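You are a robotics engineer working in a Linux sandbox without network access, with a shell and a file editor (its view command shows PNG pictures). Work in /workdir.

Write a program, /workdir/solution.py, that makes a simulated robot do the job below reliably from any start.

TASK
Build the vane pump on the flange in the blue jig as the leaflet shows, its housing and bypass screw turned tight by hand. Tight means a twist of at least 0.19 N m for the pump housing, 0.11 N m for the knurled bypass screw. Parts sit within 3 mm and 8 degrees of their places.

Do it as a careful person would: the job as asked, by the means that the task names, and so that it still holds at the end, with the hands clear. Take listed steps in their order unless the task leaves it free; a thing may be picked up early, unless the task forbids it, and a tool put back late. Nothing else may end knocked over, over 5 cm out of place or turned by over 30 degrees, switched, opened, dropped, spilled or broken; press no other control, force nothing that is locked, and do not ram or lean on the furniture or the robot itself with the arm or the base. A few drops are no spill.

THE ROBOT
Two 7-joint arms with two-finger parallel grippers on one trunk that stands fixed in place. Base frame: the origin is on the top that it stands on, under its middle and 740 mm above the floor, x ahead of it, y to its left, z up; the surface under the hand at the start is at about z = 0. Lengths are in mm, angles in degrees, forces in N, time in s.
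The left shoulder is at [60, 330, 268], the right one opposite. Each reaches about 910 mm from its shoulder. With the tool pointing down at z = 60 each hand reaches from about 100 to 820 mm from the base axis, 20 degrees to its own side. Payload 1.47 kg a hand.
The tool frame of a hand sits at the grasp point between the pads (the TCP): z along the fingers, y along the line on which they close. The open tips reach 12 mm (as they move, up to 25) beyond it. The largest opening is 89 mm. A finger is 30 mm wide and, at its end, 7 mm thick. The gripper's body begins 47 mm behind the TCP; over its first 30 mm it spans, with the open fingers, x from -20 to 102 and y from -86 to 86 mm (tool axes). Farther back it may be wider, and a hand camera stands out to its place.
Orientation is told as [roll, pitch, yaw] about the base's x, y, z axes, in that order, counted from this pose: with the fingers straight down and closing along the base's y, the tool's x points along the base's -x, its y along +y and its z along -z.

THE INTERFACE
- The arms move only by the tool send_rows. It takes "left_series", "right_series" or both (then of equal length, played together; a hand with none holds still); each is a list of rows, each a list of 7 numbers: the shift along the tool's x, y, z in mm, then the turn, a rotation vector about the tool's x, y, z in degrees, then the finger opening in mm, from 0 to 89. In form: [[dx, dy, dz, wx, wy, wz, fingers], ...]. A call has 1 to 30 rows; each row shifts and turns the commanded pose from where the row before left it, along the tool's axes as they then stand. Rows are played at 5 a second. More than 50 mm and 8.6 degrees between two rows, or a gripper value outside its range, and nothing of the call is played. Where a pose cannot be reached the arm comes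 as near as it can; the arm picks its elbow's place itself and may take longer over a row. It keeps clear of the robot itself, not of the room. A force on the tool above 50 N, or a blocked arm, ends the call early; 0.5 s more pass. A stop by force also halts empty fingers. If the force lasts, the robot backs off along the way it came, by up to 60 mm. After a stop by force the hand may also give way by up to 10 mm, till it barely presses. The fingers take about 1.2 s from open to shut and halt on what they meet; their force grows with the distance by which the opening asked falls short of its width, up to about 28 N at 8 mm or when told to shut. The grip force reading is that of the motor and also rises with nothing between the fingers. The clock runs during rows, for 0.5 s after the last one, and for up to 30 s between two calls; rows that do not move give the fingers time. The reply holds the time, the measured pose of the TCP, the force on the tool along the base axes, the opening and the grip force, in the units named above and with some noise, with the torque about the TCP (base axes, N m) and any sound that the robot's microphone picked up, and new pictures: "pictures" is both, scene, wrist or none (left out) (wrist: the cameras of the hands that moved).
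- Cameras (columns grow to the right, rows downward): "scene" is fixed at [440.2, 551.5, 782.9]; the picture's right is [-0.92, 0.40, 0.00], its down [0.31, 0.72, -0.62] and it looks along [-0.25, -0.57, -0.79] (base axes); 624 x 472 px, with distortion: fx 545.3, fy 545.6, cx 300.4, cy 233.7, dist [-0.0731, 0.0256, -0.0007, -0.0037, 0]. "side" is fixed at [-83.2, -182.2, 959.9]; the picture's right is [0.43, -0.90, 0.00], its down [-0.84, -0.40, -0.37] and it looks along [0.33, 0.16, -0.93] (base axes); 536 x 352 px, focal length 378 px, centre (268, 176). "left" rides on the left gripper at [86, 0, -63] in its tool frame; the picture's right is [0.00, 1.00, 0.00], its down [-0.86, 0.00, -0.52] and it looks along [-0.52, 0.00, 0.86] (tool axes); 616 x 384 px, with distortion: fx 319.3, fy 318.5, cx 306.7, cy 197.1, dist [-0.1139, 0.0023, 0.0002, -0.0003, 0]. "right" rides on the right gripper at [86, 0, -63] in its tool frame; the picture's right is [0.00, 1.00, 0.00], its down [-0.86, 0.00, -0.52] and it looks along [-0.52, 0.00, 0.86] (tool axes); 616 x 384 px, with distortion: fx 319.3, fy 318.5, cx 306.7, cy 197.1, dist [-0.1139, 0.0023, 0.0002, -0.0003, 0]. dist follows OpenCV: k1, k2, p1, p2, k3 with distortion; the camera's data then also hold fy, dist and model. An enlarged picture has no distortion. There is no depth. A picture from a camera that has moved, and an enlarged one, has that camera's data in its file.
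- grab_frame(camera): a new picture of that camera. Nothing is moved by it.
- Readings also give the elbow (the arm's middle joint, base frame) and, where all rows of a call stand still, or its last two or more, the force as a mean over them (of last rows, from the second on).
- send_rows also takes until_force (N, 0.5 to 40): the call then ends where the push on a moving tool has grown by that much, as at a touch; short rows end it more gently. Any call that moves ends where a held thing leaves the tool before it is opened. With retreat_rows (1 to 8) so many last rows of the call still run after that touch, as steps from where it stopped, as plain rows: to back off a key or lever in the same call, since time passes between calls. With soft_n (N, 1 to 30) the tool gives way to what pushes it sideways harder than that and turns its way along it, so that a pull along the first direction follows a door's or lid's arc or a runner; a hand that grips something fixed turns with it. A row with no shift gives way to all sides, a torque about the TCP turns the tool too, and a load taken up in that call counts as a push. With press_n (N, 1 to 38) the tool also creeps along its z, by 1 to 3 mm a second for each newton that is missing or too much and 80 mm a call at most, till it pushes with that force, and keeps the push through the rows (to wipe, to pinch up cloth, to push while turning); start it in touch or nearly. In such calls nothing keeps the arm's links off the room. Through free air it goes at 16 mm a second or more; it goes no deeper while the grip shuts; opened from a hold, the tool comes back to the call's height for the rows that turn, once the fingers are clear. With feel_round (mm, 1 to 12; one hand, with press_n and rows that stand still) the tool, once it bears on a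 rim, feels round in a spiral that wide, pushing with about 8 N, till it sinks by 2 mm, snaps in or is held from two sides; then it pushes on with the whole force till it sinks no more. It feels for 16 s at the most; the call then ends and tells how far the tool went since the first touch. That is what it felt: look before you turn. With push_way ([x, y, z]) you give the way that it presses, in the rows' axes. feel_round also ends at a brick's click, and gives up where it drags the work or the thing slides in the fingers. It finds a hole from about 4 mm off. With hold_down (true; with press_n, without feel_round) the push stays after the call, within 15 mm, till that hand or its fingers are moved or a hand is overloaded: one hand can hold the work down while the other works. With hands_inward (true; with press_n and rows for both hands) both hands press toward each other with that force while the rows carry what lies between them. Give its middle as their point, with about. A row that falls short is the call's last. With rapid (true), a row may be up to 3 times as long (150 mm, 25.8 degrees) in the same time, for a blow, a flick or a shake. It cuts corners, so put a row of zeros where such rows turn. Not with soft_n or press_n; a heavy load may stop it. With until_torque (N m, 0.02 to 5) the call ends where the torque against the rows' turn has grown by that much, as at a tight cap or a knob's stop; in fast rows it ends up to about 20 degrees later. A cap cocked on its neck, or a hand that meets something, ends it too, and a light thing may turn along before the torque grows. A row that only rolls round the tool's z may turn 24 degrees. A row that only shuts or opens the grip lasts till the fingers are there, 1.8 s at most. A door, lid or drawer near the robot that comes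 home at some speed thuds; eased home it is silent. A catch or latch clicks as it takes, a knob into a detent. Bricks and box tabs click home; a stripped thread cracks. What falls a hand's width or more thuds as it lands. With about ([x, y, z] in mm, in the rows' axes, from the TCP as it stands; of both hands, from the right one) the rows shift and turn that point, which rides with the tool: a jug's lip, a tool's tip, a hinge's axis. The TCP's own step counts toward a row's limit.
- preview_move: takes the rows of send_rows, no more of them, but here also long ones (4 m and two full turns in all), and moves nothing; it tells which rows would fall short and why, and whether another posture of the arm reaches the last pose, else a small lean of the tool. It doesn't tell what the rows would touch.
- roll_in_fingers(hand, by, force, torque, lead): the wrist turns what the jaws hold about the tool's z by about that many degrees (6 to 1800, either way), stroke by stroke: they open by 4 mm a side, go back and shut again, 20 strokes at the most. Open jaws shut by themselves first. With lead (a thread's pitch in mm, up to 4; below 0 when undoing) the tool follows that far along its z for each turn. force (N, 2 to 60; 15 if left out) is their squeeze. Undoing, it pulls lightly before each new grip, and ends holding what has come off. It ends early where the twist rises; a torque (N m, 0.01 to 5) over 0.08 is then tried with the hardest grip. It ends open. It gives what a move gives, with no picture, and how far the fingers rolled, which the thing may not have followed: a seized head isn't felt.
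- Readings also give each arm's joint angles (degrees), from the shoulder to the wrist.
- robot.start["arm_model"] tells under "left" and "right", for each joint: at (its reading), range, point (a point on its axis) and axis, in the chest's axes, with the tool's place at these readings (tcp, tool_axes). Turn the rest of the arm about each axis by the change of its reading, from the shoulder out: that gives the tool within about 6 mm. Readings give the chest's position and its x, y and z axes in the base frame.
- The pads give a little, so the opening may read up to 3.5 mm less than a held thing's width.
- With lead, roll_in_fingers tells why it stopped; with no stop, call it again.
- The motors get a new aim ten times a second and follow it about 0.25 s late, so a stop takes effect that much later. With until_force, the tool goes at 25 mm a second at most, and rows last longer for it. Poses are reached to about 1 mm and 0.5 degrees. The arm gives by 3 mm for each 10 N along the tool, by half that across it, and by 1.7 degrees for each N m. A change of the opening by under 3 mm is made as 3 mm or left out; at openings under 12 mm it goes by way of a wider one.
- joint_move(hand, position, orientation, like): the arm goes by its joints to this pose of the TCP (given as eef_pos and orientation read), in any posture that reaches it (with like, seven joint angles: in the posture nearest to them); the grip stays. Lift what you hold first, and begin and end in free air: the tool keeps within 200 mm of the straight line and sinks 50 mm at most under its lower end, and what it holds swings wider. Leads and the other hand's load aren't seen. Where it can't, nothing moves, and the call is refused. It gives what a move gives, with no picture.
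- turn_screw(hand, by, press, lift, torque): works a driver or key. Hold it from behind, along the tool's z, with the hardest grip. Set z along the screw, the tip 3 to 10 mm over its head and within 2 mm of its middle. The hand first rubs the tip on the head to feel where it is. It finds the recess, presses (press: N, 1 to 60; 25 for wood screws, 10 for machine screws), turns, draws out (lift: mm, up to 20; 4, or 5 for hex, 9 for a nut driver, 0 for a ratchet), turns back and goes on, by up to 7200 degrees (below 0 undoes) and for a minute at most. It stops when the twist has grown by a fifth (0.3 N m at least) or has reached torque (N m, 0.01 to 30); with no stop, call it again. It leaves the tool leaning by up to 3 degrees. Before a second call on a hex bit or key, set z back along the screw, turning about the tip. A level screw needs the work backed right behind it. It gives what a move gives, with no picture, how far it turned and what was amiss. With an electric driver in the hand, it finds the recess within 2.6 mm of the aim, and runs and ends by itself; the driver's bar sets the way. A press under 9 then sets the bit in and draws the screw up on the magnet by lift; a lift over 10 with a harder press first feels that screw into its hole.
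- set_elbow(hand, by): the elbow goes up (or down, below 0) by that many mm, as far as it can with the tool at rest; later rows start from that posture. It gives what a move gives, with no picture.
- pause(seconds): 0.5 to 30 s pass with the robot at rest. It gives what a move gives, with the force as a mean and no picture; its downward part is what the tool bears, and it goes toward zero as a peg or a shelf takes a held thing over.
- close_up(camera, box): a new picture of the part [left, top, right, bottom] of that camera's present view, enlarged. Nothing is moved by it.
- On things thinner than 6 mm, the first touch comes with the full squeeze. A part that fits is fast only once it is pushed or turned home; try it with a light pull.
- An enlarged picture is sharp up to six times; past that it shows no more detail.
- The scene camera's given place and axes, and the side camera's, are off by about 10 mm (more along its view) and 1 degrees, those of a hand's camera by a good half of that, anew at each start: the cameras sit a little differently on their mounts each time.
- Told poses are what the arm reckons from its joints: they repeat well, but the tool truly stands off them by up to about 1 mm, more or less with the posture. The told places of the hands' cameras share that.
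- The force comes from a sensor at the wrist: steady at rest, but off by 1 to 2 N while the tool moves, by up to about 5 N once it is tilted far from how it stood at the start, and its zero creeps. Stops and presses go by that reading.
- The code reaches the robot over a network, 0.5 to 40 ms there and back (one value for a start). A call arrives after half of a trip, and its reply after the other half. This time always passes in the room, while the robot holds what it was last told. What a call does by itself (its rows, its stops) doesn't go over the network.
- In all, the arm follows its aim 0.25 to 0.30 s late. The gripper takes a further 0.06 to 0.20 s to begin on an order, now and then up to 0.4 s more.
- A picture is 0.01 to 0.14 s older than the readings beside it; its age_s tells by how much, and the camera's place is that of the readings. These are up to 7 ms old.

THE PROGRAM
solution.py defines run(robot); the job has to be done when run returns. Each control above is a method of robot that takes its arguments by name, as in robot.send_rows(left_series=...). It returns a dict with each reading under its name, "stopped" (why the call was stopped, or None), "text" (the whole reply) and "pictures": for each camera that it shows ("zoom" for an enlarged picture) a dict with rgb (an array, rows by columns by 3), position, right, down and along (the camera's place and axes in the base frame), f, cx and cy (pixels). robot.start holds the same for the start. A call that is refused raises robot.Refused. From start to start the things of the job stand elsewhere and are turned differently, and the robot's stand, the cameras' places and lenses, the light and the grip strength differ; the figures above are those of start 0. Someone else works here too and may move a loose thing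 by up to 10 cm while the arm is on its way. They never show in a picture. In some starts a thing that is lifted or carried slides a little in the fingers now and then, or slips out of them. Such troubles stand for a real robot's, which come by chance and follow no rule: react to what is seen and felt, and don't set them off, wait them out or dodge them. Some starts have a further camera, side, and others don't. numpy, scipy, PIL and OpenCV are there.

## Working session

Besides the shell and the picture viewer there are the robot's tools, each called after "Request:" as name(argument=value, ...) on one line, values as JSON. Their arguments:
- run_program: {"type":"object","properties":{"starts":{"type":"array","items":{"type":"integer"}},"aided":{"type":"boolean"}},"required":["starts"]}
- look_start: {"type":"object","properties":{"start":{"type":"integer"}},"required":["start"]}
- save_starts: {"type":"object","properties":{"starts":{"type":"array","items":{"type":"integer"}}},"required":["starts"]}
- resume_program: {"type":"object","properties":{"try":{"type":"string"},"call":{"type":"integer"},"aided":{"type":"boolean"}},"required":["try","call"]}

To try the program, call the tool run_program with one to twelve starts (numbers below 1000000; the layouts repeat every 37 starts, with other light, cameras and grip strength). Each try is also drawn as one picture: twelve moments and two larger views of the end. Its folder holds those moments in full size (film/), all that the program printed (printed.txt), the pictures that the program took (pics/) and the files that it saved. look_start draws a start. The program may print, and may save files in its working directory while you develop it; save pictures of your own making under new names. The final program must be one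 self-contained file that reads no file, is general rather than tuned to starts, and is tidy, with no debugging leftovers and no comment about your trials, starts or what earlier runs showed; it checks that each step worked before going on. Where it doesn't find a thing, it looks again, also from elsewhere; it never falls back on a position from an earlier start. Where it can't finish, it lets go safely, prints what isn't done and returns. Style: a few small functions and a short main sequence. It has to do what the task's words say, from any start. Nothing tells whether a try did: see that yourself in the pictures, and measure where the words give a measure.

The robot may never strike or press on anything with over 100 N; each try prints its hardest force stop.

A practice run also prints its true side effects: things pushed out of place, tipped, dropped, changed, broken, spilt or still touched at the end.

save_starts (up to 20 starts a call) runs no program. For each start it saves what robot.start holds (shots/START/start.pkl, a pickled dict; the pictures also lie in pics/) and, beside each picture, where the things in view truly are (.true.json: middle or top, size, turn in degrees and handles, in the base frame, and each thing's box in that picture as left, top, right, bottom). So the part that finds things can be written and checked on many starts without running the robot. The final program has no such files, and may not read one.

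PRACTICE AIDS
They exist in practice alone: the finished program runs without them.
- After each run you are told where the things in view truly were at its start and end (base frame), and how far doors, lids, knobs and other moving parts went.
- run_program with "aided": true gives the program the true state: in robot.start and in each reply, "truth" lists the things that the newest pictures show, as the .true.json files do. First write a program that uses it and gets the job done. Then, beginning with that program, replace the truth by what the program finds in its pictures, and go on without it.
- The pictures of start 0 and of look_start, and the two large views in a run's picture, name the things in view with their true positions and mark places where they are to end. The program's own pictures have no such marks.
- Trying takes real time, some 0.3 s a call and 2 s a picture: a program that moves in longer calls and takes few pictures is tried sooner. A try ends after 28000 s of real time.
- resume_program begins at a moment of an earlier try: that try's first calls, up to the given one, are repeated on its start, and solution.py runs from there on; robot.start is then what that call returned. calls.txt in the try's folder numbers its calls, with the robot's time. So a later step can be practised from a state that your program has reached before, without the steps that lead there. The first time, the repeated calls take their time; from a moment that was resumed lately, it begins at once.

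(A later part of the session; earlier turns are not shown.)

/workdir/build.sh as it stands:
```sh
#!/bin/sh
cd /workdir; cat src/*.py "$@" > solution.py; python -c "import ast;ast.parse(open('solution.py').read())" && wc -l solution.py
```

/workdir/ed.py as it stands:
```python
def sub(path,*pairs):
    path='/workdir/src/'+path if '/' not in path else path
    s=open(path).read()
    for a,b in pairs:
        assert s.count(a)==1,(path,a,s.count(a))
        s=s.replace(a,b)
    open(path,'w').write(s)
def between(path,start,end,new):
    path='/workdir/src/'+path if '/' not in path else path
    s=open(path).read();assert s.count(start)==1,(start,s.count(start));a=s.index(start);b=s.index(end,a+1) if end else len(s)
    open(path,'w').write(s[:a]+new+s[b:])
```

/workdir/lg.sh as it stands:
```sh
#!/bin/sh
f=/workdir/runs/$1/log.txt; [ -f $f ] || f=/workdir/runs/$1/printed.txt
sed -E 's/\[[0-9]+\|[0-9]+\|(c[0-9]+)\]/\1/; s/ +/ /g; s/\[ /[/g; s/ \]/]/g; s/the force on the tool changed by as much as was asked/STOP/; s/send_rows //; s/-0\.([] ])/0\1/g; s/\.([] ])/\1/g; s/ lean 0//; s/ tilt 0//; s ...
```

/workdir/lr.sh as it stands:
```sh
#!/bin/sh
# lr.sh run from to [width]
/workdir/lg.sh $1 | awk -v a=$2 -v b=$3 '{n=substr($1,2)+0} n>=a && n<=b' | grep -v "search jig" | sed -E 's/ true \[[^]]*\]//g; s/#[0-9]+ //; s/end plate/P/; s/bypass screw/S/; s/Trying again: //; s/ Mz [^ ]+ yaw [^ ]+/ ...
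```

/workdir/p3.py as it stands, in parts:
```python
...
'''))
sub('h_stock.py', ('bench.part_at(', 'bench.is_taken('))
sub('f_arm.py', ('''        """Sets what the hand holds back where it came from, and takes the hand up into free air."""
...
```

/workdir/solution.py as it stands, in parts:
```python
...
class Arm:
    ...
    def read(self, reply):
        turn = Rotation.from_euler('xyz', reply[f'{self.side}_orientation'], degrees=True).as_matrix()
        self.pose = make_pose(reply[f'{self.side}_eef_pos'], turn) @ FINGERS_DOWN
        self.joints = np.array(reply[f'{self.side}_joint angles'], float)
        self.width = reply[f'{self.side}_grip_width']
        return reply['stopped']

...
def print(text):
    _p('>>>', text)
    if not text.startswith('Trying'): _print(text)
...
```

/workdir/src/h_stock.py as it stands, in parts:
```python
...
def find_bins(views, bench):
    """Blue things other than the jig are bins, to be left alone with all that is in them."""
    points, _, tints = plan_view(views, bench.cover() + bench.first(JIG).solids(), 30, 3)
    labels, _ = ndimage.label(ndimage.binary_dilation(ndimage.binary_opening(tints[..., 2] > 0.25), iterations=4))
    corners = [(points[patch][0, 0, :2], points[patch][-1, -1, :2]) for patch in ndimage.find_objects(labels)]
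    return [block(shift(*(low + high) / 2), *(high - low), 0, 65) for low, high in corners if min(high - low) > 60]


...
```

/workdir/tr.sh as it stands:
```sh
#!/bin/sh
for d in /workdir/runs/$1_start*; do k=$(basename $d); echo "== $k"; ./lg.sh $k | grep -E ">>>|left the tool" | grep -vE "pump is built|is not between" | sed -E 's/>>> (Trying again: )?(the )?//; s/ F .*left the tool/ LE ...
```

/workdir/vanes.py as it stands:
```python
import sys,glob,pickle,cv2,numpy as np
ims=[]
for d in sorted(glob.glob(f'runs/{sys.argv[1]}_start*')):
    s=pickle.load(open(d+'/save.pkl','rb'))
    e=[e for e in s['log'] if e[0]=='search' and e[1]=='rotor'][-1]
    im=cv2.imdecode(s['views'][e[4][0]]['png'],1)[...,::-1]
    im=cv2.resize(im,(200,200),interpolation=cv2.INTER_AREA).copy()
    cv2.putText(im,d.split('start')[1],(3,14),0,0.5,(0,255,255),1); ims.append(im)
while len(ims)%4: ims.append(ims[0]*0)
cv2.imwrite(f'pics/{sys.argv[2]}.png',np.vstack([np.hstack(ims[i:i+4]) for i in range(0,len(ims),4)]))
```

```bash
cd /workdir && ./build.sh; ./tr.sh 038 9; for k in 6 9; do n=$(./lg.sh 038_start$k | grep "DROP bypass" | head -1 | sed -E 's/^c([0-9]+).*/\1/'); grep bins runs/038_start$k/log.txt; ./lr.sh 038_start$k $n $((n+75)) 110 | grep -v refused | head -16; done
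```

```text
1632 solution.py
== 038_start10
c319 DROP bypass screw [448 -355 130];
== 038_start11
c106 joint_move [306.5 342.3 241.4] LEFT ;c135 left hand was held up;c198 DROP vane [316 -39 162];c288 no hand could grip the vane where it lay;c315 joint_move [230.1 83.2 131.3] LEFT ;c509 DROP bypass screw [313 -310 128];
== 038_start6
c213 DROP vane [285 46 160];c285 [392.3 63.7 94.3] LEFT ;c300 joint_move [326.8 29.9 211.1] LEFT ;c438 DROP bypass screw [409 -508 204];c454 no hand could grip the bypass screw where it lay;c459 no hand could grip the bypass screw where it lay;c463 no hand could grip the bypass screw where it lay;c534 no hand could grip the bypass screw where it lay;c539 no hand could grip the bypass screw where it lay;
== 038_start7
c187 DROP vane [316 16 159];c331 [354.1 -240.4 138.8] LEFT ;c360 DROP bypass screw [403 -24 195];
== 038_start8
c125 [141.8 202.6 127.1] LEFT ;c163 DROP vane [263 -71 214];c179 DROP vane [410 -25 230];c192 no hand could grip the vane where it lay;c203 right hand was held up;c257 vane 1 does not go in;c327 vane 2 does not go in;c522 DROP bypass screw [259 -5 110];c559 [272.5 -77.9 124.4] LEFT ;
== 038_start9
c167 DROP vane [420 -225 157];c235 DROP vane [342 48 248];c257 no hand could grip the vane where it lay;c436 DROP bypass screw [475 -302 185];c575 no bypass screw is to be seen;c628 no bypass screw is to be seen;c678 no bypass screw is to be seen;c732 no bypass screw is to be seen;c784 no bypass screw is to be seen;
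[91|140|c43] bins [(array([ 588., -491.]), array([54., 87.])), (array([619.5, 760. ]), array([79.5, 33. ]))]
c438 >>> DROP S [409 -508 204]
c440 >>> the S is not between the fingers
c445 recognise S 2 [430 -512 0] 0.01 [407 -533 11] lean 90 err [-125 29 -0] yaw 8 tilt 90
c449 scan S 2 0.71@392,-318 0.68@693,-419 0.54@526,-572 0.53@710,-458
c454 recognise S 2 [526 -572 0] 0.38 [532 -563 11] lean 90 err [-0 -0 -0] tilt 90
c454 GRIP S right slant 40 yaw -90
c454 GRIP S right slant 40 yaw -0
c454 GRIP S right slant 40 yaw 90
c454 GRIP S right slant 70 yaw -0
c454 GRIP S right slant 70 yaw 2
c454 GRIP S left slant 40 yaw 92
c454 GRIP S left slant 55 yaw 2
c454 GRIP S left slant 55 yaw -88
c454 GRIP S right slant 40 yaw 168
c454 GRIP S left slant 40 yaw 92
c454 GRIP S left slant 55 yaw -178
[92|123|c43] bins [(array([ 580.5, -552.5]), array([58.5, 76.5])), (array([616.5, 737.5]), array([79.5, 55.5]))]
c436 >>> DROP S [475 -302 185]
c438 >>> the S is not between the fingers
c443 recognise S 2 [487 -306 0] 0.01 [479 -279 10] lean 90 err [-124 208 -2] yaw -7 tilt 90
c449 scan S 2 0.88@352,-350 0.81@528,-224 0.72@363,-130 0.63@708,-485
c454 recognise S 2 [528 -224 40] 0.13 [506 -205 9] lean 90 err [-96 282 -3] yaw 5 tilt 90
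c458 recognise S 2 [352 -350 0] 0.18 [346 -327 30] lean 24 err [-256 161 17] yaw -10 tilt 90
c462 recognise S 2 [363 -129 10] 0.19 [337 -146 21] lean 90 err [-265 341 8] yaw -6 tilt 90
c466 recognise S 2 [357 -170 0] 0.17 [338 -151 22] lean 90 err [-264 336 9] yaw -3 tilt 90
c470 recognise S 2 [355 -282 0] 0.10 [340 -276 18] lean 25 err [-263 211 5] yaw 5 tilt 90
c474 recognise S 2 [357 -221 0] 0.12 [350 -248 22] lean 56 err [-252 239 9] yaw -9 tilt 90
c499 scan S 10 0.47@-50,626 0.44@496,636 0.42@-20,630 0.39@112,630
c504 recognise S 2 [496 635 0] 0.15 [473 638 9] lean 90 err [-129 1126 -3] yaw 1 tilt 90
c508 recognise S 2 [532 626 0] 0.14 [529 636 12] lean 90 err [-73 1124 -0] yaw 14 tilt 90
```

```bash
cd /workdir && python - <<'EOF'
from ed import *
sub('h_stock.py', ('*(high - low), 0, 65)', '*(high - low - 20), 0, 65)'))
EOF
./lr.sh 038_start8 195 335 105 | grep -v refused | head -48; ./lr.sh 038_start11 106 145 105 | grep -v refused | uniq -w 9
```

```text
c198 recognise vane 2 [407 -13 0] 0.62 [391 -9 2] lean 90 err [-0 1 0] tilt 90
c198 GRIP vane right slant 90 yaw -66
c200 search vane 0.57 [-0 -0 0 0 0 -0] [391 -9 2] lean 90 err [-0 0 0] yaw -1 tilt 90
c203 UF7 [398 -24 30] F [0 0 0] w 20 STOP 
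c203 >>> the right hand was held up
c208 recognise vane 2 [391 -9 0] 0.59 [391 -9 2] lean 90 err [-0 0 0] tilt 90
c208 GRIP vane right slant 90 yaw 114
c210 search vane 0.62 [0 -0 0 0 0 0] [391 -9 2] lean 90 err [-0 0 0] tilt 90
c214 UF3 [384 6 25] F [0 0 0] w 20 STOP 
c223 search vane 0.43 [-5 -0 0 0 0 -2] [324 -39 182] lean 40 err [-5 -1 0] yaw -1 tilt 140
c234 search rotor 0.64 [0 -0 0 0 0 -1] [250 77 64] err [0 -2 0] yaw -2
c237 UF12 [235 91 120] F [0 -0 0] w 4 STOP 
c238 'feel_round': 3 [233 89 111] F [-0 -0 0] w 4 sank
c239 UF12 [233 88 111] F [0 -0 0] w 4 STOP 
c242 search rotor 0.69 [-0 0 0 0 0 1] [250 77 64] err [0 -2 0]
c245 UF12 [235 91 119] F [0 -0 0] w 4 STOP 
c246 'feel_round': 3 [232 88 111] F [0 -0 1] w 4 sank
c247 UF12 [233 87 111] F [0 -0 0] w 4 STOP 
c250 search rotor 0.70 [0 0 0 0 0 -0] [250 78 64] err [0 -2 0]
c253 UF12 [236 91 119] F [0 0 1] w 4 STOP 
c254 'feel_round': 3 [233 89 111] F [0 0 1] w 4 sank
c255 UF12 [234 88 110] F [0 -0 0] w 4 STOP 
c257 >>> the vane 1 does not go in
c267 recognise vane 2 [386 0 0] 0.55 [392 -1 10] lean 1 err [149 -80 -124] yaw 42 tilt 179
c267 GRIP vane left slant 0 yaw -2
c270 search vane 0.50 [0 -0 0 0 0 1] [392 -1 10] lean 1 err [149 -80 -124] yaw 44 tilt 179
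c277 search rotor 0.74 [-0 0 0 0 0 -0] [250 78 64] err [0 -1 0]
c280 UF12 [234 93 111] F [0 0 0] w 4 STOP 
c281 'feel_round': 3 [232 96 100] F [0 -0 1] w 4 sank
c282 UF12 [232 96 100] F [0 -0 -0] w 4 None 
c286 search rotor 0.77 [0 0 0 0 0 2] [250 78 64] err [0 -1 0]
c287 GRIP vane right slant 0 yaw 177
c293 search vane 0.48 [0 0 0 0 0 1] [207 -185 19] err [-0 0 0] yaw 1
c304 search rotor 0.79 [-0 1 0 0 0 0] [249 80 64] err [-0 0 0]
c307 UF12 [265 67 114] F [0 0 0] w 4 STOP 
c308 'feel_round': 3 [263 67 105] F [0 1 0] w 4 sank
c309 UF12 [264 67 105] F [-1 -2 6] w 4 None 
c312 search rotor 0.78 [0 -0 0 0 0 -2] [249 80 64] err [-0 0 0] yaw -1
c315 UF12 [265 66 112] F [0 -0 0] w 4 STOP 
c316 'feel_round': 3 [261 67 107] F [0 0 0] w 4 sank
c317 UF12 [261 67 107] F [0 0 0] w 4 STOP 
c320 search rotor 0.76 [-0 -0 0 0 0 -3] [249 80 64] err [-0 0 0] yaw 1
c323 UF12 [264 65 112] F [0 0 0] w 4 STOP 
c324 'feel_round': 3 [260 68 107] F [0 0 0] w 4 sank
c325 UF12 [261 68 106] F [-1 -3 8] w 4 None 
c327 >>> the vane 2 does not go in
c333 UF5 [200 -185 55] F [0 0 0] w 4 STOP 
c106 joint_move  [306 342 241] F [-0 0 -0] w 24 the held thing left the tool 
c107 >>> the rotor is not between the fingers
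c112 recognise rotor 2 [312 346 0] 0.73 [288 338 10] err [73 -23 -0] yaw 13
c112 GRIP rotor left slant 0 yaw 21
c114 search rotor 0.67 [-0 0 0 0 0 0] [288 338 10] err [73 -23 -0] yaw 13
c121 search rotor 0.64 [0 0 0 0 0 -1] [299 -20 140] err [-0 0 0] yaw -1 tilt 180
c125 UF12 [300 -19 87] F [-0 -0 0] w 36 None 
c130 search rotor 0.77 [0 -0 0 0 0 1] [300 -19 64] err [-0 1 -75] yaw 1 tilt 180
c130 GRIP cam ring left slant 0 yaw -140
c133 search cam ring 0.69 [0 0 0 0 0 0] [136 210 10] err [0 1 -0] yaw 1
c135 >>> the left hand was held up
c140 recognise cam ring 2 [136 210 0] 0.69 [136 210 10] err [0 1 -0] yaw 0
c140 GRIP cam ring left slant 0 yaw 100
c142 search cam ring 0.69 [0 0 0 0 0 0] [136 210 10] err [0 1 -0] yaw 1
```

```bash
cd /workdir && grep -n "high - low - 20" src/h_stock.py | cut -c1-60; ./build.sh tail_dbg.py; mkdir -p bak/src_12 && cp src/* bak/src_12/
```

```text
64:    return [block(shift(*(low + high) / 2), *(high - low 
1713 solution.py
```

Request:
run_program(starts=[161,163,164,165,166,167,168,169], aided=false)

```text
start 161: the program ran to its end; ended at 906 s after 457 calls; force stops 0; side effects: none; picture: runs/039_start161/film.png
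truly, at the start (base frame, mm): carbon end plate middle [373.0, 303.0, 13.0], turned -78.0 degrees; slotted rotor middle [419.0, -124.0, 11.0], turned 32.0 degrees; cam ring middle [268.0, 289.0, 19.0], turned 11.0 degrees; carbon vane middle [190.0, -172.0, 19.0], turned -6.0 degrees; carbon vane middle [186.0, -212.0, 19.0], turned -6.0 degrees; carbon vane middle [182.0, -251.0, 19.0], turned -6.0 degrees; carbon vane middle [177.0, -291.0, 19.0], turned -6.0 degrees; carbon end plate middle [97.0, -47.0, 5.0], turned -76.0 degrees; pump housing middle [356.0, -236.0, 39.0], turned 51.0 degrees; knurled bypass screw middle [221.0, -418.0, 12.0], turned 151.0 degrees; leaflet middle [604.0, -75.0, 133.0], turned -86.0 degrees; kitting board middle [237.0, -237.0, 12.0], turned -96.0 degrees; kitting board middle [312.0, 224.0, 4.0], turned -76.0 degrees
truly, at the end (base frame, mm): carbon end plate middle [300.0, -20.0, 49.0], turned 89.0 degrees; slotted rotor middle [300.0, -20.0, 64.0], turned -138.0 degrees; cam ring middle [300.0, -20.0, 64.0], turned 90.0 degrees; carbon vane middle [291.0, -10.0, 64.0], turned 134.0 degrees; carbon vane middle [310.0, -11.0, 64.0], turned 44.0 degrees; carbon vane middle [290.0, -29.0, 64.0], turned -136.0 degrees; carbon vane middle [309.0, -30.0, 64.0], turned 132.0 degrees; carbon end plate middle [300.0, -20.0, 80.0], turned -90.0 degrees; pump housing middle [300.0, -20.0, 68.0], turned -148.0 degrees; knurled bypass screw middle [300.0, -92.0, 33.0], turned -111.0 degrees
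The pump is built.

start 163: the program ran to its end; ended at 936 s after 458 calls; force stops 0; side effects: none; picture: runs/039_start163/film.png
truly, at the start (base frame, mm): carbon end plate middle [108.0, 11.0, 5.0], turned -60.0 degrees; slotted rotor middle [334.0, -44.0, 11.0], turned -14.0 degrees; cam ring middle [192.0, 379.0, 11.0], turned 144.0 degrees; carbon vane middle [184.0, -193.0, 19.0], turned 10.0 degrees; carbon vane middle [191.0, -232.0, 19.0], turned 10.0 degrees; carbon vane middle [197.0, -271.0, 19.0], turned 10.0 degrees; carbon vane middle [204.0, -311.0, 19.0], turned 10.0 degrees; carbon end plate middle [270.0, 111.0, 13.0], turned -160.0 degrees; pump housing middle [297.0, -165.0, 42.0], turned 56.0 degrees; knurled bypass screw middle [195.0, -411.0, 12.0], turned -45.0 degrees; kitting board middle [246.0, -243.0, 12.0], turned -80.0 degrees; leaflet middle [568.0, -92.0, 133.0], turned -88.0 degrees; kitting board middle [240.0, 200.0, 4.0], turned -90.0 degrees
truly, at the end (base frame, mm): carbon end plate middle [250.0, -20.0, 80.0], turned -90.0 degrees; slotted rotor middle [250.0, -20.0, 64.0], turned 45.0 degrees; cam ring middle [250.0, -20.0, 64.0], turned -90.0 degrees; carbon end plate middle [250.0, -20.0, 49.0], turned -90.0 degrees; pump housing middle [250.0, -20.0, 68.0], turned -147.0 degrees; knurled bypass screw middle [250.0, -92.0, 33.0], turned -163.0 degrees
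The pump is built.

start 164: the program ran to its end; ended at 885 s after 433 calls; force stops 0; side effects: none; picture: runs/039_start164/film.png
truly, at the start (base frame, mm): carbon end plate middle [326.0, 370.0, 11.0], turned -167.0 degrees; slotted rotor middle [260.0, 468.0, 11.0], turned 75.0 degrees; cam ring middle [163.0, 67.0, 11.0], turned -37.0 degrees; carbon vane middle [245.0, -72.0, 19.0], turned 2.0 degrees; carbon vane middle [246.0, -112.0, 19.0], turned 2.0 degrees; carbon vane middle [248.0, -152.0, 19.0], turned 2.0 degrees; carbon vane middle [249.0, -192.0, 19.0], turned 2.0 degrees; carbon end plate middle [410.0, 193.0, 5.0], turned 9.0 degrees; pump housing middle [421.0, -84.0, 39.0], turned -92.0 degrees; knurled bypass screw middle [163.0, -267.0, 12.0], turned -167.0 degrees; kitting board middle [248.0, 266.0, 4.0], turned -88.0 degrees; kitting board middle [300.0, -131.0, 12.0], turned -88.0 degrees; leaflet middle [613.0, 65.0, 133.0], turned -89.0 degrees
truly, at the end (base frame, mm): carbon end plate middle [300.0, 80.0, 49.0], turned 90.0 degrees; slotted rotor middle [300.0, 80.0, 64.0], turned -45.0 degrees; cam ring middle [300.0, 80.0, 64.0], turned 90.0 degrees; carbon vane middle [310.0, 70.0, 64.0], turned -45.0 degrees; carbon end plate middle [300.0, 80.0, 80.0], turned -90.0 degrees; pump housing middle [300.0, 80.0, 68.0], turned 30.0 degrees; knurled bypass screw middle [300.0, 8.0, 33.0], turned 103.0 degrees
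The pump is built.

start 165: the program ran to its end; ended at 866 s after 415 calls; force stops 0; side effects: none; picture: runs/039_start165/film.png
truly, at the start (base frame, mm): carbon end plate middle [222.0, 287.0, 13.0], turned -165.0 degrees; slotted rotor middle [153.0, -49.0, 11.0], turned 97.0 degrees; cam ring middle [103.0, 189.0, 11.0], turned 73.0 degrees; carbon vane middle [275.0, -251.0, 19.0], turned 16.0 degrees; carbon vane middle [286.0, -290.0, 19.0], turned 16.0 degrees; carbon vane middle [296.0, -328.0, 19.0], turned 16.0 degrees; carbon vane middle [307.0, -367.0, 19.0], turned 16.0 degrees; carbon end plate middle [434.0, 11.0, 5.0], turned 75.0 degrees; pump housing middle [409.0, -194.0, 40.0], turned 74.0 degrees; knurled bypass screw middle [470.0, -369.0, 12.0], turned -15.0 degrees; kitting board middle [342.0, -294.0, 12.0], turned -74.0 degrees; leaflet middle [590.0, -63.0, 133.0], turned -93.0 degrees; kitting board middle [283.0, 237.0, 4.0], turned -64.0 degrees
truly, at the end (base frame, mm): carbon end plate middle [300.0, -20.0, 80.0], turned -90.0 degrees; slotted rotor middle [300.0, -20.0, 64.0], turned -135.0 degrees; cam ring middle [300.0, -20.0, 64.0], turned -90.0 degrees; carbon vane middle [310.0, -29.0, 64.0], turned -42.0 degrees; carbon vane middle [310.0, -11.0, 64.0], turned 46.0 degrees; carbon vane middle [291.0, -11.0, 64.0], turned 134.0 degrees; carbon vane middle [291.0, -30.0, 64.0], turned -135.0 degrees; carbon end plate middle [300.0, -20.0, 49.0], turned 90.0 degrees; pump housing middle [300.0, -20.0, 68.0], turned -152.0 degrees; knurled bypass screw middle [300.0, -92.0, 33.0], turned 163.0 degrees
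The pump is built.

start 166: the program ran to its end; ended at 917 s after 434 calls; force stops 0; side effects: none; picture: runs/039_start166/film.png
truly, at the start (base frame, mm): carbon end plate middle [396.0, -186.0, 5.0], turned -32.0 degrees; slotted rotor middle [200.0, -108.0, 17.0], turned 60.0 degrees; cam ring middle [366.0, 155.0, 11.0], turned 12.0 degrees; carbon vane middle [170.0, -423.0, 19.0], turned -11.0 degrees; carbon vane middle [162.0, -462.0, 19.0], turned -11.0 degrees; carbon vane middle [154.0, -501.0, 19.0], turned -11.0 degrees; carbon vane middle [146.0, -541.0, 19.0], turned -11.0 degrees; carbon end plate middle [98.0, 23.0, 5.0], turned -98.0 degrees; pump housing middle [324.0, -517.0, 39.0], turned -174.0 degrees; knurled bypass screw middle [212.0, -530.0, 20.0], turned -82.0 degrees; leaflet middle [580.0, -171.0, 133.0], turned -82.0 degrees; kitting board middle [289.0, -5.0, 4.0], turned -90.0 degrees; kitting board middle [210.0, -492.0, 12.0], turned -101.0 degrees
truly, at the end (base frame, mm): carbon end plate middle [300.0, -220.0, 49.0], turned -90.0 degrees; slotted rotor middle [300.0, -220.0, 64.0], turned 46.0 degrees; cam ring middle [300.0, -220.0, 64.0], turned -90.0 degrees; carbon end plate middle [300.0, -220.0, 80.0], turned -90.0 degrees; pump housing middle [300.0, -220.0, 68.0], turned -26.0 degrees; knurled bypass screw middle [300.0, -292.0, 33.0], turned 166.0 degrees
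The pump is built.

start 167: the program ran to its end; ended at 904 s after 419 calls; force stops 0; side effects: none; picture: runs/039_start167/film.png
truly, at the start (base frame, mm): carbon end plate middle [403.0, 505.0, 13.0], turned 50.0 degrees; slotted rotor middle [400.0, 77.0, 11.0], turned 168.0 degrees; cam ring middle [299.0, 321.0, 19.0], turned 2.0 degrees; carbon vane middle [164.0, -93.0, 19.0], turned 22.0 degrees; carbon vane middle [178.0, -130.0, 19.0], turned 22.0 degrees; carbon vane middle [193.0, -167.0, 19.0], turned 22.0 degrees; carbon vane middle [208.0, -204.0, 19.0], turned 22.0 degrees; carbon end plate middle [414.0, 156.0, 5.0], turned -162.0 degrees; pump housing middle [315.0, -18.0, 39.0], turned 160.0 degrees; knurled bypass screw middle [321.0, -147.0, 20.0], turned 50.0 degrees; kitting board middle [235.0, -129.0, 12.0], turned -68.0 degrees; leaflet middle [595.0, 232.0, 133.0], turned -99.0 degrees; kitting board middle [331.0, 416.0, 4.0], turned -86.0 degrees; brass elbow middle [591.0, -326.0, 12.0], turned -83.0 degrees
truly, at the end (base frame, mm): carbon end plate middle [301.0, 180.0, 80.0], turned -90.0 degrees; slotted rotor middle [300.0, 179.0, 64.0], turned 45.0 degrees; cam ring middle [300.0, 180.0, 64.0], turned 90.0 degrees; carbon vane middle [290.0, 170.0, 64.0], turned -136.0 degrees; carbon vane middle [310.0, 189.0, 64.0], turned 42.0 degrees; carbon end plate middle [300.0, 180.0, 49.0], turned -90.0 degrees; pump housing middle [300.0, 180.0, 68.0], turned -146.0 degrees; knurled bypass screw middle [300.0, 108.0, 33.0], turned -148.0 degrees
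The pump is built.

start 168: the program ran to its end; ended at 905 s after 437 calls; force stops 0; side effects: none; picture: runs/039_start168/film.png
truly, at the start (base frame, mm): carbon end plate middle [439.0, 345.0, 5.0], turned -173.0 degrees; slotted rotor middle [403.0, 33.0, 11.0], turned 115.0 degrees; cam ring middle [162.0, 145.0, 11.0], turned -26.0 degrees; carbon vane middle [128.0, -78.0, 19.0], turned -2.0 degrees; carbon vane middle [126.0, -118.0, 19.0], turned -2.0 degrees; carbon vane middle [124.0, -158.0, 19.0], turned -2.0 degrees; carbon vane middle [123.0, -198.0, 19.0], turned -2.0 degrees; carbon end plate middle [166.0, 463.0, 5.0], turned 76.0 degrees; pump housing middle [254.0, -128.0, 42.0], turned 13.0 degrees; knurled bypass screw middle [385.0, -278.0, 12.0], turned -92.0 degrees; kitting board middle [290.0, 300.0, 4.0], turned -90.0 degrees; leaflet middle [554.0, 26.0, 133.0], turned -87.0 degrees; kitting board middle [178.0, -140.0, 12.0], turned -92.0 degrees
truly, at the end (base frame, mm): carbon end plate middle [301.0, 80.0, 49.0], turned -90.0 degrees; slotted rotor middle [300.0, 80.0, 64.0], turned -45.0 degrees; cam ring middle [301.0, 80.0, 64.0], turned 90.0 degrees; carbon vane middle [290.0, 71.0, 64.0], turned 45.0 degrees; carbon vane middle [291.0, 89.0, 64.0], turned -45.0 degrees; carbon vane middle [309.0, 71.0, 64.0], turned -45.0 degrees; carbon vane middle [309.0, 89.0, 64.0], turned -135.0 degrees; carbon end plate middle [300.0, 80.0, 80.0], turned -90.0 degrees; pump housing middle [300.0, 80.0, 68.0], turned 97.0 degrees; knurled bypass screw middle [300.0, 8.0, 33.0], turned -150.0 degrees
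The pump is built.

start 169: the program ran to its end; ended at 939 s after 447 calls; force stops 0; side effects: none; picture: runs/039_start169/film.png
truly, at the start (base frame, mm): carbon end plate middle [21.0, 213.0, 5.0], turned 74.0 degrees; slotted rotor middle [154.0, 241.0, 11.0], turned 121.0 degrees; cam ring middle [144.0, 46.0, 11.0], turned -7.0 degrees; carbon vane middle [230.0, -131.0, 19.0], turned 6.0 degrees; carbon vane middle [234.0, -171.0, 19.0], turned 6.0 degrees; carbon vane middle [239.0, -210.0, 19.0], turned 6.0 degrees; carbon vane middle [243.0, -250.0, 19.0], turned 6.0 degrees; carbon end plate middle [396.0, 337.0, 13.0], turned 124.0 degrees; pump housing middle [365.0, -74.0, 39.0], turned -23.0 degrees; knurled bypass screw middle [361.0, -193.0, 20.0], turned -160.0 degrees; kitting board middle [289.0, -185.0, 12.0], turned -84.0 degrees; leaflet middle [606.0, 152.0, 133.0], turned -100.0 degrees; brass elbow middle [591.0, -426.0, 12.0], turned -83.0 degrees; brass elbow middle [591.0, -475.0, 12.0], turned 178.0 degrees; brass elbow middle [640.0, -426.0, 12.0], turned 167.0 degrees; parts bin middle [640.0, -450.0, 30.0], turned -90.0 degrees
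truly, at the end (base frame, mm): carbon end plate middle [300.0, 79.0, 80.0], turned 90.0 degrees; slotted rotor middle [300.0, 80.0, 64.0], turned -135.0 degrees; cam ring middle [300.0, 80.0, 64.0], turned 90.0 degrees; carbon vane middle [310.0, 70.0, 64.0], turned 135.0 degrees; carbon vane middle [291.0, 70.0, 64.0], turned -135.0 degrees; carbon vane middle [310.0, 90.0, 64.0], turned 45.0 degrees; carbon vane middle [291.0, 89.0, 64.0], turned 136.0 degrees; carbon end plate middle [300.0, 80.0, 49.0], turned 90.0 degrees; pump housing middle [300.0, 80.0, 68.0], turned 150.0 degrees; knurled bypass screw middle [300.0, 8.0, 33.0], turned -147.0 degrees
The pump is built.
```

```bash
cd /workdir; ./tr.sh 039 | paste - - | grep ';'; for d in runs/039_*; do echo -n "${d: -3}: $(grep until_torque $d/log.txt | sed -E 's/.*Mz -?([^ ]+) .*/\1/' | tr '\n' ' ')| "; done; sed -i 's/(200,200)/(150,150)/' vanes.py; python vanes.py 039 m56
```

```text
== 039_start161	c224 right arm has no free way;
== 039_start163	c127 left hand was held up;
161: 0.28 0.27 0.17 0.15 | 163: 0.21 0.26 0.21 0.15 | 164: 0.24 0.18 0.19 0.17 | 165: 0.36 0.35 0.2 0.17 | 166: 0.0 0.3 0.07 0.2 | 167: 0.22 0.23 0.1 0.11 | 168: 0.29 0.33 0.2 0.2 | 169: 0.32 0.08 0.18 0.17 | 
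```

View /workdir/pics/m56.png

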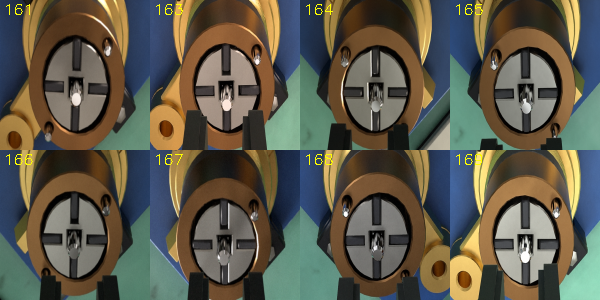

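```bash
cd /workdir && cat runs/03[4-9]_*/log.txt | grep until_torque | sed -E 's/.*until_torque.: ([0-9.]+).*Mz ([^ ]+) .*/\1 \2/' | awk '{n[$1]++; if(!($1 in mx)||$2>mx[$1])mx[$1]=$2; if($2<mn[$1])mn[$1]=$2} END{for(k in n)print k,n[k],mn[k],mx[k]}'; ./lr.sh 039_start161 205 245 110 | uniq | head -30; ./lr.sh 039_start163 120 135 110; grep -E "^12[3-8] " runs/039_start163/calls.txt
```

```text
0.17 68 -0.21 -0.03
0.28 78 -0.38 0.0
c206 search rotor 0.70 [0 0 0 0 0 1] [300 -20 64] 
c209 UF12 [285 -35 114] F [0 -0 0] w 4 STOP 
c210 'feel_round': 3 [284 -34 99] F [0 -0 0] w 4 sank
c211 UF12 [284 -34 102] F [-0 -0 -0] w 4 None 
c215 search rotor 0.76 [-0 0 0 0 0 -2] [300 -20 64] 
c216 GRIP vane right slant 0 yaw 174
c217 refused joint_move  [184 -292 145] [0 0 174] [72 -43 -32 163 155 -58 -112]
c218 refused joint_move  [184 -292 145] [0 0 174] [72 -43 -32 163 155 -58 -112]
c219 refused joint_move  [184 -292 145] [0 0 174] [72 -43 -32 163 155 -58 -112]
c220 refused joint_move  [184 -292 145] [0 0 174] [72 -43 -32 163 155 -58 -112]
c221 refused joint_move  [184 -292 145] [0 0 174] [72 -43 -32 163 155 -58 -112]
c223 refused joint_move  [184 -292 145] [0 0 174] [72 -43 -32 163 155 -58 -112]
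c224 refused joint_move  [184 -292 145] [0 0 174] [72 -43 -32 163 155 -58 -112]
c224 >>> the right arm has no free way
c230 recognise vane 2 [176 -291 16] 0.46 [177 -292 18] lean 3
c230 GRIP vane right slant 30 yaw 173
c232 search vane 0.50 [-0 -0 0 0 0 -0] [177 -292 18] lean 3 
c237 refused joint_move  [475 -57 321] [-5 62 -134] [88 -33 -43 145 71 -10 -88]
c238 refused joint_move  [475 -57 321] [-5 62 -134] [88 -33 -43 145 71 -10 -88]
c240 refused joint_move  [306 -27 163] [0 0 -47] [71 -11 -20 139 -5 51 -78]
c243 search rotor 0.65 [-0 -0 0 0 0 1] [299 -20 64] 
c120 search rotor 0.76 [0 0 0 0 0 0] [249 -21 64] 
c120 GRIP cam ring left slant 0 yaw -37
c124 search cam ring 0.65 [0 0 0 0 0 0] [190 377 11] 
c127 >>> the left hand was held up
c133 recognise cam ring 2 [190 377 0] 0.72 [190 377 11]
c133 GRIP cam ring left slant 0 yaw 173
c135 search cam ring 0.65 [-0 -0 0 0 0 0] [190 377 11] 
123 306.2 s joint_move
124 306.2 s close_up
125 308.2 s send_rows
126 311.2 s send_rows
127 313.4 s send_rows
128 315.5 s send_rows
```

```bash
cd /workdir && cat src/b_kin.py; ./build.sh; grep -nE "#|open\(|pickle|truth|print\(" solution.py | cut -c1-150; python - <<'EOF'
import re
s=open('/workdir/solution.py').read()
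print([s[:m.start()].count('\n') for m in re.finditer(r'\n\n\n\n',s)], [s[:m.start()].count('\n') for m in re.finditer(r'[^\n]\n\n(def |class |# ---)',s)], len(re.findall(r' +\n',s)))
EOF
```

```text
# ---------------------------------------------------------------- the robot's shape and reach

Solid = namedtuple('Solid', 'pose half corner')
SIDES = {'left': 1, 'right': -1}
JOINT_LOW = np.array([-175, -116, -175, -3, -175, -95, -175])
JOINT_HIGH = np.array([175, 118, 175, 181, 175, 168, 175])
FINGERS_DOWN = spin('y', 180)
SEEDS = np.random.default_rng(0).uniform([-90, -100, -120, 40, -150, -20, -175], [170, 60, 120, 175, 150, 140, 175],
                                         (60, 7))
SEEDS = np.vstack([SEEDS, np.transpose(combinations([0, 90], -15, [-40, 40], 168, [-150, 150], -28, [-120, 0, 120]))])
LINK_BALLS = [np.array(balls, float) for balls in (
    [(0, 0, z, 48) for z in range(-240, 1, 40)],
    [(0, 45, 0, 50), (0, 88, 0, 52), (0, 85, 55, 52), (0, 45, 110, 52), (0, 0, 150, 48), (0, 0, 195, 48)],
    [(-40, 0, -55, 48), (0, 0, 0, 50)],
    [(0, -75, 0, 48), (-35, -70, 45, 48), (-70, -35, 90, 48), (-77, 0, 135, 44), (-77, 0, 180, 42)],
    [(0, -8, -155, 42), (0, -40, -110, 34), (0, -52, -55, 35), (0, -48, 0, 39)],
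    [(0, 8, 0, 45), (-40, 0, 0, 48), (-76, 0, -10, 46), (-76, 0, 35, 44), (-76, 0, 75, 42)])]


def block(pose, length, width, bottom, top, corner=0):
    return Solid(pose @ shift(z=(bottom + top) / 2), np.array([length, width, top - bottom]) / 2, corner)


def drum(pose, radius, bottom, top):
    return block(pose, 2 * radius, 2 * radius, bottom, top, radius)


def hull_points(solid):
    angle, level = combinations(np.radians(np.arange(10, 360, 20)), np.linspace(-1, 1, 7))
    ways = np.c_[np.cos(angle), np.sin(angle)]
    rim = np.sign(ways) * (solid.half[:2] - solid.corner) + ways * solid.corner
    return place_points(solid.pose, np.c_[rim, level * solid.half[2]])


ROOM = [block(HERE, 4000, 4000, -100, 0), block(shift(1250), 1000, 4000, 0, 2000)]
FIXED_SOLIDS = [drum(HERE, 52, 0, 60), drum(HERE, 40, 0, 100), block(shift(-15), 195, 64, 80, 115),
                drum(shift(z=110) @ spin('y', -14), 24, 0, 640), drum(shift(-120), 70, 700, 1100),
                drum(shift(60, 330), 64, 0, 12), drum(shift(60, -330), 64, 0, 12),
                block(shift(0, 330), 80, 60, 0, 70), block(shift(0, -330), 80, 60, 0, 70)]
COLUMNS = [drum(shift(60, y), 50, 0, 320) for y in (330, -330)]


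def gap_to_solids(balls, solids):
    """The least gap between each set of balls (x, y, z, radius) and the solids."""
    gap = np.full(balls.shape[:-2], 1000.0)
    for solid in solids:
        beyond = abs(place_points(inv(solid.pose), balls[..., :3])) - solid.half
        across = beyond[..., :2] + solid.corner
        across = norm(np.maximum(across, 0), axis=-1) + np.minimum(across.max(-1), 0) - solid.corner
        above = beyond[..., 2]
        distance = np.where((across > 0) & (above > 0), np.hypot(across, above), np.maximum(across, above))
        gap = np.minimum(gap, (distance - balls[..., 3]).min(-1))
    return gap


def gap_at(points, solids):
    return gap_to_solids(np.insert(points, 3, 0, axis=-1)[..., None, :], solids)


def solids_near(solids, point, distance):
    return [solid for solid in solids if gap_at(point, [solid]) < distance]


def gap_between_balls(first, second):
    first, second = first[..., :, None, :], second[..., None, :, :]
    return (norm(first[..., :3] - second[..., :3], axis=-1) - first[..., 3] - second[..., 3]).min((-1, -2))


def place_balls(pose, balls):
    middles = place_points(pose, balls[:, :3])
    return np.concatenate([middles, np.broadcast_to(balls[:, 3:], middles.shape[:-1] + (1,))], -1)


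def tip_reach(opening):
    """How far the finger tips stand beyond the TCP; the fingers swing on links."""
    return np.sqrt(54.8 ** 2 - (opening / 2 - 9) ** 2) - 29.3


def hand_balls(opening):
    tip, pad = tip_reach(opening), opening / 2
    half = [(x, pad + 3.5, tip - 3.5, 3.5) for x in (-12, -4, 4, 12)]
    half += [(x, pad + 7, tip - back, 7) for x in (-8, 8) for back in (17, 29, 42)]
    half += [(0, pad + 15, tip - 57, 13), (0, pad + 31, tip - 80, 13), (0, 29, -73, 27), (0, 15, -110, 36)]
    half += [(x, y, -55, 8) for x in (-16, 16) for y in (15, 45)]
    middle = [(0, 0, -73, 27), (0, 0, -145, 40), (97, 0, -82, 22), (65, 0, -110, 14), (-42, 0, -102, 27)]
    return np.vstack([half, np.array(half) * [1, -1, 1, 1], middle])


def link_frames(side, joints):
    """The frames of the six links and of the tool."""
    sign = -SIDES[side]
    angle = np.moveaxis(joints * np.array([sign, 1, sign, 1, sign, 1, sign]), -1, 0)
    frames = [shift(60, -330 * sign, 268) @ spin('z', angle[0])]
    for link in (spin('y', angle[1]), spin('z', angle[2]) @ shift(52.5, 0, 293), spin('y', angle[3]),
                 shift(-77.5, 0, 342.5) @ spin('z', angle[4]), spin('y', angle[5]),
                 shift(-76, 0, 246.8) @ spin('z', angle[6] + 180)):
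        frames.append(frames[-1] @ link)
    return frames


def link_balls(side, frames):
    return [place_balls(frame, balls * [1, -SIDES[side], 1, 1]) for frame, balls in zip(frames, LINK_BALLS)]


def jacobian(side, frames):
    """The tool's shift (in units of 300 mm) and turn for a turn of each joint."""
    axes = np.stack([frame[..., :3, 1] if k % 2 else -SIDES[side] * frame[..., :3, 2]
                     for k, frame in enumerate(frames)], -2)
    points = np.stack([frames[k][..., :3, 3] for k in (0, 0, 0, 3, 4, 4, 6)], -2)
    return np.swapaxes(np.concatenate([np.cross(axes, points[..., 6:, :] - points) / 300, axes], -1), -1, -2)


def solve_joints(side, pose, seeds):
    """The postures that the seeds lead to with the tool at the pose, and which of them got there."""
    joints = np.array(seeds, float).reshape(-1, 7)
    for _ in range(30):
        frames = link_frames(side, joints)
        turn = Rotation.from_matrix(pose[:3, :3] @ np.swapaxes(frames[6][:, :3, :3], 1, 2)).as_rotvec()
        error = np.c_[(pose[:3, 3] - frames[6][:, :3, 3]) / 300, turn]
        if abs(error).max() < 1e-4:
            break
        rates = jacobian(side, frames)
        back = np.swapaxes(rates, 1, 2)
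        step = np.degrees(back @ np.linalg.solve(rates @ back + 1e-3 * np.eye(6), error[..., None]))[..., 0]
        joints = np.clip(joints + step / np.maximum(1, abs(step).max(1, keepdims=True) / 25),
                         JOINT_LOW + 2, JOINT_HIGH - 2)
    return joints, norm(error, axis=1) < 1e-3

1632 solution.py
28:# ---------------------------------------------------------------- poses
89:# ---------------------------------------------------------------- the robot's shape and reach
218:# ---------------------------------------------------------------- pictures
283:# ---------------------------------------------------------------- fitting known shapes to pictures
285:# Barrels are round walls, whose outline depends on the view. A skin samples the faces of a small, dark thing.
468:# ---------------------------------------------------------------- the things of the job
645:# ---------------------------------------------------------------- moving an arm
893:# ---------------------------------------------------------------- finding things
1204:            print(f'Looking again: {trouble}')
1208:# ---------------------------------------------------------------- choosing a grip
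1302:# ---------------------------------------------------------------- the steps of the job
1304:# A part goes to a seat on its base. It begins to enter so many mm above the seat, and may be let go at the drop above it.
1306:# A threaded part sinks by its travel until it is tight; it is turned with the torque, well above the one asked for.
1500:def way_into_the_open(thing, bench, attempt):
1512:    way = shift(*way_into_the_open(thing, arms[0].bench, attempt))
1540:    print(f'Trying again: {trouble}')
1627:        print('The pump is built.')
1629:        print(f'Stopped, as {trouble}. Not done: {", ".join(step.name for step in to_do)}.')
[888] [27, 217, 280, 467, 642, 1207] 0
```

```bash
cd /workdir && python - <<'EOF'
import glob
for i,f in enumerate(sorted(glob.glob('src/*.py'))):
    s=open(f).read().strip('\n')+'\n'
    open(f,'w').write(('\n\n' if i else '')+s)
EOF
./build.sh && python unused.py && mkdir -p bak/src_13 && cp src/* bak/src_13/ && md5sum solution.py; cat runs/039_start161/pics/$(ls runs/039_start161/pics | grep zoom.json | sed -n 45p) | tr -d ' \n' | cut -c1-420
```

```text
1633 solution.py
unused ['_', '__init__', 'run']
undefined []
longest line 128
[(20, 'calibrate'), (21, 'pick'), (21, 'tighten'), (26, 'scan'), (27, 'get_bearings'), (33, 'choose_among')]
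cfa7ec3ca192dde9661a39bc93c294be  solution.py
{"position":[221.2,-95.8,225.2],"right":[-0.6835,0.7299,0.001],"down":[0.6237,0.5832,0.5204],"along":[0.3792,0.3564,-0.8539],"f":1217.9,"cx":291.1,"cy":130.8,"age_s":0.023}
```

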